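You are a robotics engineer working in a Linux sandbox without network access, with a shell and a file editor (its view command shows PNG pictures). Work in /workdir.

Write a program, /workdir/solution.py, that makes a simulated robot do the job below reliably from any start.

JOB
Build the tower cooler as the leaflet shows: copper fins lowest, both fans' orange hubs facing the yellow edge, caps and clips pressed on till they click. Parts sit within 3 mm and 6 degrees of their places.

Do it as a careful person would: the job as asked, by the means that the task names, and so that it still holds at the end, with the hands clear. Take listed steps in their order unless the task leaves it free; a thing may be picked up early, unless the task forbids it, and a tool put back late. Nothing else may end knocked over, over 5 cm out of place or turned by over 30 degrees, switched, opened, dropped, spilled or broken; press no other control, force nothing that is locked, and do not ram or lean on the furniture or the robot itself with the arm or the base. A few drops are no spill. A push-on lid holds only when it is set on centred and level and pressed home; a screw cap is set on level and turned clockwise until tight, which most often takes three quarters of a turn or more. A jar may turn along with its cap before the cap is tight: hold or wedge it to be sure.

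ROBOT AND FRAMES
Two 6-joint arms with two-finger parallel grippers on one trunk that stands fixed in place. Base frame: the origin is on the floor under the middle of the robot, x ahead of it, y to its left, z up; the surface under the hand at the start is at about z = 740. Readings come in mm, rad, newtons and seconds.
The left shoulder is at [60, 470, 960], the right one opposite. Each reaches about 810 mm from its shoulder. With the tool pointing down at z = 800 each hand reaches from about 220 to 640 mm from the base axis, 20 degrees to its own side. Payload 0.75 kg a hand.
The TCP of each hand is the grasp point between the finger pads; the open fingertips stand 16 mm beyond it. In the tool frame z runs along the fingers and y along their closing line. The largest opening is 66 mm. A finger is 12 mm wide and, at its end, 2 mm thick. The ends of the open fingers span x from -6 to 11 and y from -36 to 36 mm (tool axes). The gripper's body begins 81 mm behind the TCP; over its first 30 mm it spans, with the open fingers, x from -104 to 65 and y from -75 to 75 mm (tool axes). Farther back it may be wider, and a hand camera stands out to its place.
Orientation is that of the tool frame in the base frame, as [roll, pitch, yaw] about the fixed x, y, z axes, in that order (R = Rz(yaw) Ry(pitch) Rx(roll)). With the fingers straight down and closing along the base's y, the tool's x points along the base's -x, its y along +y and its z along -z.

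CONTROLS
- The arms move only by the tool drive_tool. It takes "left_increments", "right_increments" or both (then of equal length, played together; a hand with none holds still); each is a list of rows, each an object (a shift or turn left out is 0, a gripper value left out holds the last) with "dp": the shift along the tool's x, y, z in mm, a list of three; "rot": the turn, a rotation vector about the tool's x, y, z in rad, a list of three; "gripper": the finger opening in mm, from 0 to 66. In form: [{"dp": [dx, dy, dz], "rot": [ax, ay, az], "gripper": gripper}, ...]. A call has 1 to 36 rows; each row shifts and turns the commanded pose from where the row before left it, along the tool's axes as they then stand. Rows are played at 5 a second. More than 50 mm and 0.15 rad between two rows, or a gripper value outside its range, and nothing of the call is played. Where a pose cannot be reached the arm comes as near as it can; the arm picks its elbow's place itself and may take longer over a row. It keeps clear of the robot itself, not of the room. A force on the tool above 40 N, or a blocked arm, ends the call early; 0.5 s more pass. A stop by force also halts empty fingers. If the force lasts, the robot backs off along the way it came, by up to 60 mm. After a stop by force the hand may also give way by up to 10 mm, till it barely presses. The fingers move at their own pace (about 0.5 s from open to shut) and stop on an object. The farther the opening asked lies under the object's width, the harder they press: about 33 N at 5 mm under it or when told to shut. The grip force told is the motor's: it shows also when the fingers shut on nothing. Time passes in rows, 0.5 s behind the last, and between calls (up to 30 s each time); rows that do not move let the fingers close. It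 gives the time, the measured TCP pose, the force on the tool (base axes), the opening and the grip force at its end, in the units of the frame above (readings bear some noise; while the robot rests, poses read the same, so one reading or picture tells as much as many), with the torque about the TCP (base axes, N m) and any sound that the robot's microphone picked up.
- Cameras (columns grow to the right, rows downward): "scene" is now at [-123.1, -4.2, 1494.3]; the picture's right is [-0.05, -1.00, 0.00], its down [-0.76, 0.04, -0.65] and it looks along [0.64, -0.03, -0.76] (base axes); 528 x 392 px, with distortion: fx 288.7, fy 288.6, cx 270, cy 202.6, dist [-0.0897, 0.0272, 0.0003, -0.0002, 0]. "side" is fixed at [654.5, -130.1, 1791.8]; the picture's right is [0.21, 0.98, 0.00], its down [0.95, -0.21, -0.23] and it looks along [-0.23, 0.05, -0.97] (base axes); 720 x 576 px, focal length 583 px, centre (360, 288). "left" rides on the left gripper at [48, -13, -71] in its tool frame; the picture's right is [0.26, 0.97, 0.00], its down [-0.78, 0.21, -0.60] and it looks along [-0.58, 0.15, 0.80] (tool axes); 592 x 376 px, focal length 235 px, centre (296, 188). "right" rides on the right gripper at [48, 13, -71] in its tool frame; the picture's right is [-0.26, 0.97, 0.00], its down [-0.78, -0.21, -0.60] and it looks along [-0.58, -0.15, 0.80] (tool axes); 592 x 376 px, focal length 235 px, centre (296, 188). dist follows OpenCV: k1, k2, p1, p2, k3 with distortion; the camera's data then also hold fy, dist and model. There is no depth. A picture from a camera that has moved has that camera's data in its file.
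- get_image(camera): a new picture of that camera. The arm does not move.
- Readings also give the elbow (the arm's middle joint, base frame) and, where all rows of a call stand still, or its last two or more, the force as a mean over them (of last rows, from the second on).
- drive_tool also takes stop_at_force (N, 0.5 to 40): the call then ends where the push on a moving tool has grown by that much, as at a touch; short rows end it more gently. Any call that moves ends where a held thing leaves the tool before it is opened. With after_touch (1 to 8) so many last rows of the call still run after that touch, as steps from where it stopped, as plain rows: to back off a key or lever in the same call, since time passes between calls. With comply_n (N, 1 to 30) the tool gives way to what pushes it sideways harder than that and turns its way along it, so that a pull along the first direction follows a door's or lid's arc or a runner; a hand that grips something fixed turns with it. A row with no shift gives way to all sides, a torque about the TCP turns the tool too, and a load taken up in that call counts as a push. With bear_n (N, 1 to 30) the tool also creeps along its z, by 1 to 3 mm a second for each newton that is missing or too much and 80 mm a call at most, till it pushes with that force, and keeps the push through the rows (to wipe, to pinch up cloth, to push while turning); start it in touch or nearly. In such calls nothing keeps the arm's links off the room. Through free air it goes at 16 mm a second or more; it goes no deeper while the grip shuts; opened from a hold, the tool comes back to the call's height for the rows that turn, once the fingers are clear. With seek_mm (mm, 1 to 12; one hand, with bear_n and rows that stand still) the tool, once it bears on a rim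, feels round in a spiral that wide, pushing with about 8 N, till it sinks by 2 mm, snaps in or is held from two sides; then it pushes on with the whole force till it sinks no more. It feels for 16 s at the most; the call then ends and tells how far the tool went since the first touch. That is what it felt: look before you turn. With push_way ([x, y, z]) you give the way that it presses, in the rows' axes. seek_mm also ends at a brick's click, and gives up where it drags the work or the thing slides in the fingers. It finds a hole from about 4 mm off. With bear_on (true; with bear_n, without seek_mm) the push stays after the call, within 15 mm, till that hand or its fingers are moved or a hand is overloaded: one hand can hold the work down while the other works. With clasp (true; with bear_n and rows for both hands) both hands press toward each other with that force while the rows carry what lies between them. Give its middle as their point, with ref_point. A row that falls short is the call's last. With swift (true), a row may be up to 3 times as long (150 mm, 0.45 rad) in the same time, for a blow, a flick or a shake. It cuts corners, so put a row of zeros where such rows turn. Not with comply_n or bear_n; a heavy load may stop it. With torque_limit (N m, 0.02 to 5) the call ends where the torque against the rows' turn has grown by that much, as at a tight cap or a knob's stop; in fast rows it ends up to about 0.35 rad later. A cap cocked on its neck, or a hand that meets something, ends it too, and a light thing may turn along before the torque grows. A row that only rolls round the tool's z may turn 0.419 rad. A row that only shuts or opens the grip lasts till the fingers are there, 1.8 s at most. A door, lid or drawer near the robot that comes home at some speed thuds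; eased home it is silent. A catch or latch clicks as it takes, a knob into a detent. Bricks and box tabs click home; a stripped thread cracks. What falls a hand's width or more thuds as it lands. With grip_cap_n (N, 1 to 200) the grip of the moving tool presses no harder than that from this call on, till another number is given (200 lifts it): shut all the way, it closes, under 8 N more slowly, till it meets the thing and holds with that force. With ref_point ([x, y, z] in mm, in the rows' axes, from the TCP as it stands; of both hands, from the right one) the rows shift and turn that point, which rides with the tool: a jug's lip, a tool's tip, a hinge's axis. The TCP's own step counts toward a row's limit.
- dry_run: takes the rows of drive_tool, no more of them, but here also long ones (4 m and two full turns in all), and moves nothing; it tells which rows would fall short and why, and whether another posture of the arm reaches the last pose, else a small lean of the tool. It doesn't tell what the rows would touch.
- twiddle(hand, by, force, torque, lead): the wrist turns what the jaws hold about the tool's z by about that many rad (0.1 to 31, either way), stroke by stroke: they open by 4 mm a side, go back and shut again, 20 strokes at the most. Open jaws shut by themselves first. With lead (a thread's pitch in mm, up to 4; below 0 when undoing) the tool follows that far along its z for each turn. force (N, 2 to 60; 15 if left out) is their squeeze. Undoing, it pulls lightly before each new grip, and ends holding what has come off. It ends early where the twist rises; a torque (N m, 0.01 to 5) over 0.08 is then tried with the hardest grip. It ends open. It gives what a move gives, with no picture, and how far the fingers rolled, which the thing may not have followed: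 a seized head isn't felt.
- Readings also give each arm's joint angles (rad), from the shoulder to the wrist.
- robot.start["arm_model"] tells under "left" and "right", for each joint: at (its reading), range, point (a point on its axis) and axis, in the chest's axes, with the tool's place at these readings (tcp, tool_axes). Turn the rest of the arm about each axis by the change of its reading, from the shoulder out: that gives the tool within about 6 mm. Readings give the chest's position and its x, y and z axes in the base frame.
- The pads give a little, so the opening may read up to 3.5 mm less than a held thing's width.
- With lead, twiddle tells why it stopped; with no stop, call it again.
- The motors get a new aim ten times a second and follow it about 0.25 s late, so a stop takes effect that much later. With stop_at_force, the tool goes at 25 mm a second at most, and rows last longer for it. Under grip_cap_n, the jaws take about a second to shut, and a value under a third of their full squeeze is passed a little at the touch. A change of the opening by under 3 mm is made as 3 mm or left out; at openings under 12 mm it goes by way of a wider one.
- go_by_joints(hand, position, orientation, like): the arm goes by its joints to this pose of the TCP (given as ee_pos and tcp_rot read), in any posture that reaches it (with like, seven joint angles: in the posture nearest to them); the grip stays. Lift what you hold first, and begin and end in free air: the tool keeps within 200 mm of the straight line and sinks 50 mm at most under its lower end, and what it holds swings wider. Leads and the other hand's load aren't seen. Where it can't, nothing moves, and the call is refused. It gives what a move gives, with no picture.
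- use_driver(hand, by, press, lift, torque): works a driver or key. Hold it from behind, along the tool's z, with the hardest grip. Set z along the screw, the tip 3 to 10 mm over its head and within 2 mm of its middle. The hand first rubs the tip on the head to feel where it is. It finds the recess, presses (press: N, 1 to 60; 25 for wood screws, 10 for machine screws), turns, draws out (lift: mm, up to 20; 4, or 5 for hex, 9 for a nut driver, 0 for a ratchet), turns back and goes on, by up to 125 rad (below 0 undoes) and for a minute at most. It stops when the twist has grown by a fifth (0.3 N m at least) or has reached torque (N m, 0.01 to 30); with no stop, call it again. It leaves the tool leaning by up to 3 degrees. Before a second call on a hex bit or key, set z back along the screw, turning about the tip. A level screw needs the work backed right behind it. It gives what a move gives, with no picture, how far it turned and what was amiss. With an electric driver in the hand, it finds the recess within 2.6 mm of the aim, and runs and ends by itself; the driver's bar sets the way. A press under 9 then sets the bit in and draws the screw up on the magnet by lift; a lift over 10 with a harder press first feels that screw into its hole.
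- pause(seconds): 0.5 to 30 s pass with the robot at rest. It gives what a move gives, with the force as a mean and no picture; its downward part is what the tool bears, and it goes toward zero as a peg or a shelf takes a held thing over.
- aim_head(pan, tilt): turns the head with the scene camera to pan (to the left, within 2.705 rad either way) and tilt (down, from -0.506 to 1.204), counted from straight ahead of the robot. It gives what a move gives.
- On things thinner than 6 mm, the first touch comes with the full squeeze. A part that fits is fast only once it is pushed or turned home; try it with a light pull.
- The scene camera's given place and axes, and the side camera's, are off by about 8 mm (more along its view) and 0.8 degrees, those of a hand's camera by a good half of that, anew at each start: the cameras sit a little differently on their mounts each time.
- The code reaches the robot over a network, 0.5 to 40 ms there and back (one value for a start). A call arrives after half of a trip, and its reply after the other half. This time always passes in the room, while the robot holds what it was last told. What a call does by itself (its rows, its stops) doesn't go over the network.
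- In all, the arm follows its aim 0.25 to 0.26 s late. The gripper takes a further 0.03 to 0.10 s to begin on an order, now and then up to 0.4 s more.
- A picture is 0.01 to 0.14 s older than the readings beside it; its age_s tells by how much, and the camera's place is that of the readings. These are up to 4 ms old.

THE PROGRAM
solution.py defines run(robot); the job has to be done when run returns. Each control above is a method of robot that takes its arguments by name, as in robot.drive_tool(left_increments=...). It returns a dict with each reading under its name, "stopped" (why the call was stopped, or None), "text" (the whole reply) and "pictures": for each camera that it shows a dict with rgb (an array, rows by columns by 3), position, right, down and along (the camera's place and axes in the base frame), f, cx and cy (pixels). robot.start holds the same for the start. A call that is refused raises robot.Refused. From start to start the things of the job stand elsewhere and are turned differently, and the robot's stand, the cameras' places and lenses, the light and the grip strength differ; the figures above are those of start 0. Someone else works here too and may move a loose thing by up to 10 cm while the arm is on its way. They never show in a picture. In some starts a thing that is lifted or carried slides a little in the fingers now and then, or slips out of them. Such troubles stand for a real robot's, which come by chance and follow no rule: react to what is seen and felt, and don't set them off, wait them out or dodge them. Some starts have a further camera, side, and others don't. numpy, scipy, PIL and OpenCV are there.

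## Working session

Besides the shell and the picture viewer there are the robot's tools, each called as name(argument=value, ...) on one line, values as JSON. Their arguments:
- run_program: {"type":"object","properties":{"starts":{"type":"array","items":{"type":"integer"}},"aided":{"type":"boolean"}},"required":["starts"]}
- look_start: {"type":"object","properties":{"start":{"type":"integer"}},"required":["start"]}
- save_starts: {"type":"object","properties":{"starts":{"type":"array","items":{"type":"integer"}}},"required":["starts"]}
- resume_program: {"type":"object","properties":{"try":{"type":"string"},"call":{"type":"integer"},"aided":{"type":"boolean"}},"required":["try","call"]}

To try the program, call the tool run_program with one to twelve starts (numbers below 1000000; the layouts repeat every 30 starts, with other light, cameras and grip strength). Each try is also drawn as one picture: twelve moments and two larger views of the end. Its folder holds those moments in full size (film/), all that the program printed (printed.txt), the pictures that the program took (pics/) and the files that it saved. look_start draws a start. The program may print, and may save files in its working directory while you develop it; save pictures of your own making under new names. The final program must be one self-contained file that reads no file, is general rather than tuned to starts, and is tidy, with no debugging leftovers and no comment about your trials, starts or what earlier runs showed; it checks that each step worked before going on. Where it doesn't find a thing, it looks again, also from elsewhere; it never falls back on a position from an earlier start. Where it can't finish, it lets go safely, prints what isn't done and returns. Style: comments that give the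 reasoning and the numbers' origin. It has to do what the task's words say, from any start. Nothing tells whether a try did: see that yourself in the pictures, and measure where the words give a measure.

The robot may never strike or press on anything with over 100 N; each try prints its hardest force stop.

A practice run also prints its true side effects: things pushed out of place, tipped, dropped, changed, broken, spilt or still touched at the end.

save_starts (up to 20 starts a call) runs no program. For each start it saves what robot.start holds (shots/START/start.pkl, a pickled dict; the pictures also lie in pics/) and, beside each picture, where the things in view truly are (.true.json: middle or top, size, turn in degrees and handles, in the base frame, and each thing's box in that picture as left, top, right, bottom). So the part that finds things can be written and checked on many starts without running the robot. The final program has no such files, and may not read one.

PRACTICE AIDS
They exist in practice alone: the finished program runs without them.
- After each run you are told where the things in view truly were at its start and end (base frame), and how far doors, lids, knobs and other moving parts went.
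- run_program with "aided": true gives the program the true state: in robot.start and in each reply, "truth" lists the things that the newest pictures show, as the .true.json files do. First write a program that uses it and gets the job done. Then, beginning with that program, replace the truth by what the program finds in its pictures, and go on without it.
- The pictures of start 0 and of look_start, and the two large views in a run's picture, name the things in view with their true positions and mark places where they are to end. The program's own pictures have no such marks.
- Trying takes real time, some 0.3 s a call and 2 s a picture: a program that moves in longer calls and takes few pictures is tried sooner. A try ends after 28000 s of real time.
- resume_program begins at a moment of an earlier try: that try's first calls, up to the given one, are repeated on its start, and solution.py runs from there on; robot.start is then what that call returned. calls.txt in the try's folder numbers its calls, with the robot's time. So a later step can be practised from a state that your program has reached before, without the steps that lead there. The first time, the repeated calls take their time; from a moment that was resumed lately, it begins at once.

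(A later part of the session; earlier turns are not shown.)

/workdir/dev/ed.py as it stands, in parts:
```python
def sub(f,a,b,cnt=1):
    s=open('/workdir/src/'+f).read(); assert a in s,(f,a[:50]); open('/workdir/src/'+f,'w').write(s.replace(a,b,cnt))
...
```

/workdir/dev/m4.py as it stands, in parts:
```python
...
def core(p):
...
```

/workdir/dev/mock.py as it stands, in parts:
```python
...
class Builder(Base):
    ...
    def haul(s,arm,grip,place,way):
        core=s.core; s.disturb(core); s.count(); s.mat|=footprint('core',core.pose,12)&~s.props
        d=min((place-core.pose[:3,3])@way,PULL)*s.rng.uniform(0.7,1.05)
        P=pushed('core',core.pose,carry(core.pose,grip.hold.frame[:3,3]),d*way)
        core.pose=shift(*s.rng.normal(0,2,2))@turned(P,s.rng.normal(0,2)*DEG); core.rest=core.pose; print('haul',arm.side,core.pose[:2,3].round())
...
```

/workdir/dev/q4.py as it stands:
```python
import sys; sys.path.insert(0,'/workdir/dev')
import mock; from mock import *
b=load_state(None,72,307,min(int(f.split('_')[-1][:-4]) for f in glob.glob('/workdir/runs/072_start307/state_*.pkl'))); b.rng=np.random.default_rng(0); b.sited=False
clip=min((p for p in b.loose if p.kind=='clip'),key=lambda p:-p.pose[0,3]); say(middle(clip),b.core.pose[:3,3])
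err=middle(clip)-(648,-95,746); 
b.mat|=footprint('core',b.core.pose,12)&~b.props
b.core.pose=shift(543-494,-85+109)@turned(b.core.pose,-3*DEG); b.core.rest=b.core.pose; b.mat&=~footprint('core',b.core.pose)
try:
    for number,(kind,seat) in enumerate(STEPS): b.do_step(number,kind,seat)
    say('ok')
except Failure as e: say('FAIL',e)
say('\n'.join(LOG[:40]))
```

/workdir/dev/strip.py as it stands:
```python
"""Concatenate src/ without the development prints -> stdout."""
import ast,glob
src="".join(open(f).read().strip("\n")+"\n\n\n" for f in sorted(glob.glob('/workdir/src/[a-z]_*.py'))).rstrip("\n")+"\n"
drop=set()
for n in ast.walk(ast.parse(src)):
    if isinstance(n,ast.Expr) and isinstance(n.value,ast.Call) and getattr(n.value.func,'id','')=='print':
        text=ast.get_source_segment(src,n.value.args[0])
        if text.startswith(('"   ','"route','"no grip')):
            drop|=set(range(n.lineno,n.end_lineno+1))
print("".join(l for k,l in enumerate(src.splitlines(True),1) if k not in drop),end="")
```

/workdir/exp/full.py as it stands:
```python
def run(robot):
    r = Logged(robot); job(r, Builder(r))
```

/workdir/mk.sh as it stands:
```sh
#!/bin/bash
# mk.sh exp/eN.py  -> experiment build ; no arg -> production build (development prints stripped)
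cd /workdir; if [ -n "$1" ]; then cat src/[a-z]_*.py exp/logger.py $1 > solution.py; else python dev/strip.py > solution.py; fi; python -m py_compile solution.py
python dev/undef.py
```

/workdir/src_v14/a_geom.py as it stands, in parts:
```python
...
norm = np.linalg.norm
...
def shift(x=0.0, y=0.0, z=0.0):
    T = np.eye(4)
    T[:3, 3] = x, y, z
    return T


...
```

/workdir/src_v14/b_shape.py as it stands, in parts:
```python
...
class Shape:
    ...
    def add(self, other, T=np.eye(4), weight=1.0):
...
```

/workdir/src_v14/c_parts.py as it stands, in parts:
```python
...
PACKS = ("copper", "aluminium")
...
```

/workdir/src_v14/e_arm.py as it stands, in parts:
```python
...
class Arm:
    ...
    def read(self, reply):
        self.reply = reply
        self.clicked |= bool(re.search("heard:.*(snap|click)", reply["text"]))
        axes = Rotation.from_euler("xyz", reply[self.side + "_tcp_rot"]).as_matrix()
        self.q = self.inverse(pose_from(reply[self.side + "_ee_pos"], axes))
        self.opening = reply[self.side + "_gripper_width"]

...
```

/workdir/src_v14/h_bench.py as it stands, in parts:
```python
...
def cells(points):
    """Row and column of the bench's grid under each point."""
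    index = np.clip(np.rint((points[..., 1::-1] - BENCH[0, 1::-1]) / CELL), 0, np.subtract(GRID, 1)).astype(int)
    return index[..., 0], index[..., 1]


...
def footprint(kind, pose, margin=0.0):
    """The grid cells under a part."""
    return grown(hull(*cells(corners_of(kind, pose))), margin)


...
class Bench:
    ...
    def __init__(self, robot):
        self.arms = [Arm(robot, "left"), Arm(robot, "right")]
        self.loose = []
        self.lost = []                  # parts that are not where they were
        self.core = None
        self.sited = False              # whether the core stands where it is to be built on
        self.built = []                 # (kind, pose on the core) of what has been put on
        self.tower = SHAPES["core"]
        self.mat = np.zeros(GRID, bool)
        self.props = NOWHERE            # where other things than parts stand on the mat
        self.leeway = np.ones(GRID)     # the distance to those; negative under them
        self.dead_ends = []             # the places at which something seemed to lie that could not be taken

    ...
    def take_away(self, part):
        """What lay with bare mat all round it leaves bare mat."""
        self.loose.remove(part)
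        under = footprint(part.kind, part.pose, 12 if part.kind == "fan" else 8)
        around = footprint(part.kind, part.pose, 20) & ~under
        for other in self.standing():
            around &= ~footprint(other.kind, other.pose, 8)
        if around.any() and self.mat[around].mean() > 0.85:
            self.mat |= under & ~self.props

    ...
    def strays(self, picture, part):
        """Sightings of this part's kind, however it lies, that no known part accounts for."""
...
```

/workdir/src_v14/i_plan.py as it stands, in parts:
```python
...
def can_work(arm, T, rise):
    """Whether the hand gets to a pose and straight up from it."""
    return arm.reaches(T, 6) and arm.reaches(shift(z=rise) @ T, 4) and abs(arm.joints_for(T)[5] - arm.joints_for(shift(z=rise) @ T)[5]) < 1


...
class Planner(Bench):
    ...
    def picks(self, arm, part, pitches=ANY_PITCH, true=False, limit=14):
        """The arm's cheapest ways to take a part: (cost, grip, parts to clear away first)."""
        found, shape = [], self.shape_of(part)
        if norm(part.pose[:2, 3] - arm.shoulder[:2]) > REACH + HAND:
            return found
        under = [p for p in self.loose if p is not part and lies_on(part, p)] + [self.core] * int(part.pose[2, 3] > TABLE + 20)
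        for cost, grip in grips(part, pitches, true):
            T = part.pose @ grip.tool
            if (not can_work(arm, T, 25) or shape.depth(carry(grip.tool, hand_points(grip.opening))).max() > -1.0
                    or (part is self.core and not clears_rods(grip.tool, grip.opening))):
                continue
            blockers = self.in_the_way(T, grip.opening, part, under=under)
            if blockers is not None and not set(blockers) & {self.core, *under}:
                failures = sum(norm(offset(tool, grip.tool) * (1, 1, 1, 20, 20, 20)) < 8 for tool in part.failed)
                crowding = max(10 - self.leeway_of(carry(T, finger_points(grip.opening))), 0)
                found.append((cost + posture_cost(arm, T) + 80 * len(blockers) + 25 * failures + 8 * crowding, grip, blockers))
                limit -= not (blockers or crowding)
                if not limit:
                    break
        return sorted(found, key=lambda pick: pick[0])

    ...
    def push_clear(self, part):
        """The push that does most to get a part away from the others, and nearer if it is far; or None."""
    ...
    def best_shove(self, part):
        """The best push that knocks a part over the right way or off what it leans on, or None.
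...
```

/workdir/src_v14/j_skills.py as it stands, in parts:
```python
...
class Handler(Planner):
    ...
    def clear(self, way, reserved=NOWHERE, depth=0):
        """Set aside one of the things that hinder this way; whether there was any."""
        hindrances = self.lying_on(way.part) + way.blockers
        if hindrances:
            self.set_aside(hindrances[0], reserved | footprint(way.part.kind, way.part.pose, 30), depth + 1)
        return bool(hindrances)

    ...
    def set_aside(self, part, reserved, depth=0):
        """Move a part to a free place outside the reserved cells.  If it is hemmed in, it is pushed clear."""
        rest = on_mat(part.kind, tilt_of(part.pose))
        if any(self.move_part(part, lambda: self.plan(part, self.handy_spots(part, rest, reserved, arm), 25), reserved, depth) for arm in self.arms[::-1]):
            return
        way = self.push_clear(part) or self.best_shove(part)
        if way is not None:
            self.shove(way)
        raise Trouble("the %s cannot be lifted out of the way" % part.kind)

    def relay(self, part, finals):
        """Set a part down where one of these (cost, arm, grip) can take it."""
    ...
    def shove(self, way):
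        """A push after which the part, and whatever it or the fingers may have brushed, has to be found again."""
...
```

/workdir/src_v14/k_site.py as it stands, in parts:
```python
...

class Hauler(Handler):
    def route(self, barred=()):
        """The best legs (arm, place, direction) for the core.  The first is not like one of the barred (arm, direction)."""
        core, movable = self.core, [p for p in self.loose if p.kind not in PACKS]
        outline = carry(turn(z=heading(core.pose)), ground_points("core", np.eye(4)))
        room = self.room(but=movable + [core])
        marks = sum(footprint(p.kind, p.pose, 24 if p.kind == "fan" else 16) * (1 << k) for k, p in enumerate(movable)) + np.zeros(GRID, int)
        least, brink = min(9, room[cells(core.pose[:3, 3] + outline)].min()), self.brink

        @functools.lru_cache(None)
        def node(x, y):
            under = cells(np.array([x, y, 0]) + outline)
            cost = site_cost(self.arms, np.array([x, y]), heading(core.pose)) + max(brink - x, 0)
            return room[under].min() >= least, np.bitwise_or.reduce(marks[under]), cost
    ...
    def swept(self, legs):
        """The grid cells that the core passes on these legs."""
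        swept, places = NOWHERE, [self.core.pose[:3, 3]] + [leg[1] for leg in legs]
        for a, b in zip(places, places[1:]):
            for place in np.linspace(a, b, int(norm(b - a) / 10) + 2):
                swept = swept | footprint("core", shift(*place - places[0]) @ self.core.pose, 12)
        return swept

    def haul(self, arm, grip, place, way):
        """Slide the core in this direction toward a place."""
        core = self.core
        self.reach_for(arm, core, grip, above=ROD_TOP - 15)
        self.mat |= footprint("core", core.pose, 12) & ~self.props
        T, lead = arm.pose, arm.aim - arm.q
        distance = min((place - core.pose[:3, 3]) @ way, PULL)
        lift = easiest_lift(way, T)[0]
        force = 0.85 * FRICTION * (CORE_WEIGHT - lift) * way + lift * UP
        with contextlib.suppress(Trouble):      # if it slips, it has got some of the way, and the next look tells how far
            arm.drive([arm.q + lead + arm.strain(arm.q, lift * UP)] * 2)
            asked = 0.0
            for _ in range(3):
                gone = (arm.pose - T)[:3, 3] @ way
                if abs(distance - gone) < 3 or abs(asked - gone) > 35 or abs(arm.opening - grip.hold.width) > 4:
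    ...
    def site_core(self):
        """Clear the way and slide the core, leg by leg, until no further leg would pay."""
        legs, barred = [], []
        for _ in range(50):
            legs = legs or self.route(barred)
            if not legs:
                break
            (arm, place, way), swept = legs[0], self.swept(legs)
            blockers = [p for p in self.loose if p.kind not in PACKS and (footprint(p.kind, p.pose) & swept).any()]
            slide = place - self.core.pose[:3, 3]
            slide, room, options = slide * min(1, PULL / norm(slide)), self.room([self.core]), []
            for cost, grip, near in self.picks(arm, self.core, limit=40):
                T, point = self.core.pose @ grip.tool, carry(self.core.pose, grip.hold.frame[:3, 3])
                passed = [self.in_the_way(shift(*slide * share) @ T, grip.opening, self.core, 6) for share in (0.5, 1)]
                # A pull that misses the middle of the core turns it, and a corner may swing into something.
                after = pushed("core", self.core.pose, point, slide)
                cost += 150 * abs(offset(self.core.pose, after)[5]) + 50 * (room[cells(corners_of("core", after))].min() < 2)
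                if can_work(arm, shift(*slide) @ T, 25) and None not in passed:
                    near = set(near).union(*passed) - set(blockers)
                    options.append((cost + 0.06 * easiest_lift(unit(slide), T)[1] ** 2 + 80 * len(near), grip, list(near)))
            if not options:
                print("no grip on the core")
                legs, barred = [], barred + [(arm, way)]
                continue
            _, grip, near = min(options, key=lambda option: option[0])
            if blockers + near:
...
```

```bash
cd /workdir && python - <<'EOF'
exec(open('/workdir/dev/ed.py').read())
sub('h_bench.py','''        self.core = None
''','''        self.stuck = set()              # parts that can be neither lifted nor pushed, until something else has moved
        self.core = None
''')
sub('h_bench.py','''        self.loose.remove(part)
        under =''','''        self.loose.remove(part)
        self.stuck.clear()
        under =''')
sub('i_plan.py','''not set(blockers) & {self.core, *under}:''','''not set(blockers) & {self.core, *under, *self.stuck}:''')
sub('j_skills.py','''        """Move a part to a free place outside the reserved cells.  If it is hemmed in, it is pushed clear."""''','''        """Move a part to a free place outside the reserved cells.  If it is hemmed in, it is pushed clear; if not even that, it is worked round."""''')
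sub('j_skills.py','''        way = self.push_clear(part) or self.best_shove(part)
        if way is not None:
            self.shove(way)
''','''        way = self.push_clear(part) or self.best_shove(part)
        if way is None:
            self.stuck.add(part)
        else:
            self.shove(way)
''')
sub('k_site.py','''class Hauler(Handler):
''','''class Hauler(Handler):
    @property
    def movable(self):
        return [part for part in self.loose if part.kind not in PACKS and part not in self.stuck]

''')
sub('k_site.py','''core, movable = self.core, [p for p in self.loose if p.kind not in PACKS]''','''core, movable = self.core, self.movable''')
sub('k_site.py','''        """The grid cells that the core passes on these legs."""''','''        """The grid cells that the core may pass on these legs: the farther it goes, the more it strays."""''')
sub('k_site.py','''swept = swept | footprint("core", shift(*place - places[0]) @ self.core.pose, 12)''','''swept = swept | footprint("core", shift(*place - places[0]) @ self.core.pose, min(12, norm(place - places[0]) / 3))''')
sub('k_site.py','''blockers = [p for p in self.loose if p.kind not in PACKS and (footprint(p.kind, p.pose) & swept).any()]''','''blockers = [p for p in self.movable if (footprint(p.kind, p.pose) & swept).any()]''')
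sub('k_site.py','''                if can_work(arm, shift(*slide) @ T, 25) and None not in passed:''','''                if can_work(arm, shift(*slide) @ T, 25) and None not in passed and self.stuck.isdisjoint(sum(passed, [])):''')
sub('k_site.py','''        self.mat |= footprint("core", core.pose, 12) & ~self.props
        T, lead''','''        self.mat |= footprint("core", core.pose, 12) & ~self.props
        self.stuck.clear()
        T, lead''')
EOF
sed -i "s/core=s.core; s.disturb(core); s.count();/core=s.core; s.disturb(core); s.count(); s.stuck.clear();/" dev/mock.py
python dev/q4.py 2>&1 | cut -c1-200 | head -45
echo ---- without the margin fix; cp -r src /workdir/src_t && sed -i 's|min(12, norm(place - places\[0\]) / 3)|12|' src_t/k_site.py && SRC=src_t python dev/q4.py 2>&1 | cut -c1-200 | head -14; rm -r src_t
```

```text
[645.72 -93.68 746.89] [ 492.67 -108.05  740.28]
ok
route 2400 -> 214 [('r', array([ 510., -109.])), ('l', array([474., -62.])), ('r', array([ 410., -125.])), ('l', array([334.,   4.]))]
pick cradle [311.  46. 751.] right 0
put cradle [ 550. -410.]
pick clip [324. -95. 747.] right 0
put clip [ 510. -250.]
pick cap [ 371. -136.  746.] right 0
put cap [ 390. -230.]
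haul right [ 513. -106.]
haul left [484. -64.]
haul right [450. -96.]
route 200 -> 93 [('l', array([421., -55.])), ('r', array([395., -85.])), ('l', array([338.,   9.]))]
haul left [421. -58.]
haul right [395. -86.]
haul left [380. -56.]
route 139 -> 71 [('l', array([343.,   3.]))]
haul left [356. -19.]
route 76 -> 66 []
pick cradle [ 550. -410.  751.] right 0
ON cradle
pick copper [569. 217. 759.] left 0
ON copper
pick copper [525.  94. 759.] left 8
ON copper
pick aluminium [452.  75. 759.] left 0
ON aluminium
pick aluminium [424. 180. 759.] left 0
ON aluminium
pick aluminium [497. 199. 759.] left 0
ON aluminium
pick aluminium [597. 113. 759.] left 22
ON aluminium
pick cover [ 657. -221.  744.] right 22
ON cover
pick cap [ 581. -320.  746.] right 0
ON cap
pick cap [ 390. -230.  746.] right 0
ON cap
pick cap [ 489. -200.  746.] right 0
ON cap
pick cap [ 422. -296.  754.] right 0
---- without the margin fix
[645.72 -93.68 746.89] [ 492.67 -108.05  740.28]
ok
route 2400 -> 214 [('r', array([ 510., -109.])), ('l', array([474., -62.])), ('r', array([ 410., -125.])), ('l', array([334.,   4.]))]
pick cradle [311.  46. 751.] right 0
put cradle [ 550. -410.]
Once more, as the clip cannot be lifted out of the way.
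route 2400 -> 189 [('r', array([ 510., -109.])), ('l', array([474., -62.])), ('r', array([ 410., -125.])), ('l', array([334.,   4.]))]
pick clip [324. -95. 747.] right 0
put clip [ 510. -250.]
Once more, as the clip cannot be lifted out of the way.
route 2400 -> 164 [('r', array([ 510., -109.])), ('l', array([474., -62.])), ('r', array([ 410., -125.])), ('l', array([334.,   4.]))]
pick cap [ 371. -136.  746.] right 0
put cap [ 390. -230.]
Once more, as the clip cannot be lifted out of the way.
```

```bash
cd /workdir; cp -r src src_m && (SRC=src_m nohup python dev/mock.py core 100 170 > v/m0.txt 2>&1 &); (SRC=src_m nohup python dev/mock.py part 1000 170 > v/m1.txt 2>&1 &); for f in runs/0[567]*/debug.txt; do awk -v f=$f '/STEP/{step=$3" "$4} /Once more, as the .* is not where it was/{print step, $6}' $f; done | sort | uniq -c | sort -k2n | head -40
```

```text
      1 0 cradle cover
      3 0 cradle cap
      4 0 cradle clip
      4 0 cradle cradle
     42 0 cradle core
      1 1 copper copper
      1 2 copper copper
      1 4 aluminium aluminium
      3 7 cover cover
      1 9 cap cap
      2 10 cap cap
     12 11 cap cap
      1 12 fan fan
      3 13 fan clip
      2 14 clip clip
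     10 15 clip clip
```

```bash
cd /workdir && sleep 570; wc -l v/m0.txt v/m1.txt; cat v/m0.txt v/m1.txt | grep -v " ok $" | cut -c1-260 | head -30
```

```text
  60 v/m0.txt
  62 v/m1.txt
 122 total
core 138 (68, 108) core->372,-20 site 372,-20 acts 12 pushes 0 t13 FAIL no cap can be found that lies fit for a grip {'the cap seems to lie where it cannot be taken.': 2}
part 1004 (68, 104) cradle->393,-209 site 366,-30 acts 26 pushes 1 t24 ok {'the cradle cannot be lifted out of the way.': 1}
part 1008 (68, 108) cover->693,-246 site 338,2 acts 16 pushes 0 t17 FAIL no cap can be found that lies fit for a grip {'the cap seems to lie where it cannot be taken.': 2}
part 1038 (68, 108)  site 341,1 acts 14 pushes 0 t17 FAIL no cap can be found that lies fit for a grip {'the cap seems to lie where it cannot be taken.': 2}
```

```bash
cd /workdir && grep "survey\|cannot be taken\|examine cap" runs/068_start108/debug.txt | cut -c1-150 | head -24; V=1 SRC=src_m python dev/mock.py core 138 1 | cut -c1-150 | tail -22
```

```text
  50    survey core [376.53  15.37 739.48] 0 1.43 0.0
  50    survey cradle [ 355.53 -129.24  739.64] 0 1.5 0.0
  50    survey cover [ 678.84 -300.17  739.95] 0 2.47 0.0
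  50    survey copper [497.01 209.88 755.03] 0 2.12 0.0
  50    survey copper [593.86 297.78 755.55] 0 1.57 0.0
  50    survey aluminium [521.34 314.76 755.18] 0 1.98 0.0
  50    survey aluminium [569.64 192.87 755.28] 0 1.64 0.0
  50    survey aluminium [424.09 226.8  755.13] 0 1.39 0.0
  50    survey aluminium [448.47 332.13 755.05] 0 1.3 0.0
  50    survey fan [565.66  -3.1  739.77] 0 2.16 -2.4
  50    survey fan [ 640.95 -125.53  739.87] 0 2.03 -3.56
  50    survey clip [ 455.09 -379.53  749.52] 92 1.47 0.0
  50    survey clip [ 298.65 -331.36  745.87] 97 1.2 0.0
  50    survey cap [ 573.88 -126.93  739.37] 0 2.5 0.0
  50    survey cap [ 480.42 -113.26  739.35] 0 1.5 0.0
  50    survey cap [ 667.56 -266.26  745.59] 0 1.5 0.0
  50    survey cap [722.88 100.2  748.62] 0 0.75 0.0
  50   survey 16 []
 384 Once more, as the cap seems to lie where it cannot be taken.
 392    examine cap [728.44 245.29 748.15] 0 [[(0.8, True), (0.8, False)], [], []] 0.0
 398    examine cap [708.4   78.13 772.16] 0 [[(0.8, True), (0.8, False)], [(0.8, True)], [(0.8, True)]] 0.0
 402    examine cap [728.46 245.   748.15] 0 [[(0.8, True), (0.8, False)], [], []] 0.0
 407    examine cap [ 682.05 -161.7   748.15] 0 [[(0.8, True), (0.8, False)], [], []] 0.0
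 414    examine cap [613.85  45.65 748.21] 0 [[(0.8, True), (0.8, False)], [(0.8, True)], [(0.8, True)]] 0.0
ON copper
pick aluminium [424. 227. 759.] left 8
ON aluminium
pick aluminium [521. 315. 759.] left 8
ON aluminium
pick aluminium [448. 332. 759.] left 8
ON aluminium
pick aluminium [570. 193. 759.] left 8
ON aluminium
pick cap [ 668. -266.  754.] right 15
put cap [ 530. -300.]
pick cover [ 679. -300.  744.] right 22
ON cover
pick cap [ 530. -300.  746.] right 0
ON cap
pick cap [ 480. -113.  746.] right 0
ON cap
pick cap [ 574. -127.  746.] right 8
ON cap
Once more, as the cap seems to lie where it cannot be taken.
Once more, as the cap seems to lie where it cannot be taken.
core 138 (68, 108) core->372,-20 site 372,-20 acts 12 pushes 0 t19 FAIL no cap can be found that lies fit for a grip {'the cap seems to lie where it c
```

```bash
cd /workdir && sleep 575; wc -l v/m0.txt v/m1.txt | tail -1
```

```text
  189 total
```

```bash
cd /workdir && sleep 575; wc -l v/m0.txt v/m1.txt | tail -1
```

```text
  252 total
```

```bash
cd /workdir && sleep 575; wc -l v/m0.txt v/m1.txt; cat v/m0.txt v/m1.txt | grep -v " ok $" | grep -v "(68, 108)" | cut -c1-260 | head -30; echo; cat v/m0.txt v/m1.txt | awk '{for(i=1;i<=NF;i++) if($i=="pushes" && $(i+1)>=3) print}' | cut -c1-160 | head
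```

```text
  149 v/m0.txt
  156 v/m1.txt
  305 total
core 187 (66, 97) core->554,-87 site 351,-15 acts 29 pushes 0 t20 ok {'the clip cannot be lifted out of the way.': 1}
core 217 (69, 127) core->548,-105 site 358,-31 acts 29 pushes 0 t21 ok {'the clip cannot be lifted out of the way.': 1}
part 1004 (68, 104) cradle->393,-209 site 366,-30 acts 26 pushes 1 t24 ok {'the cradle cannot be lifted out of the way.': 1}
part 1155 (68, 105) clip->754,-181 site 344,13 acts 22 pushes 0 t14 FAIL no clip can be found that lies fit for a grip {'the clip seems to lie where it cannot be taken': 2}
```

```bash
cd /workdir && pkill -f mock.py; rm -r src_m; cp -r src src_v15; ./mk.sh exp/full.py
```

```text
(no output)
```

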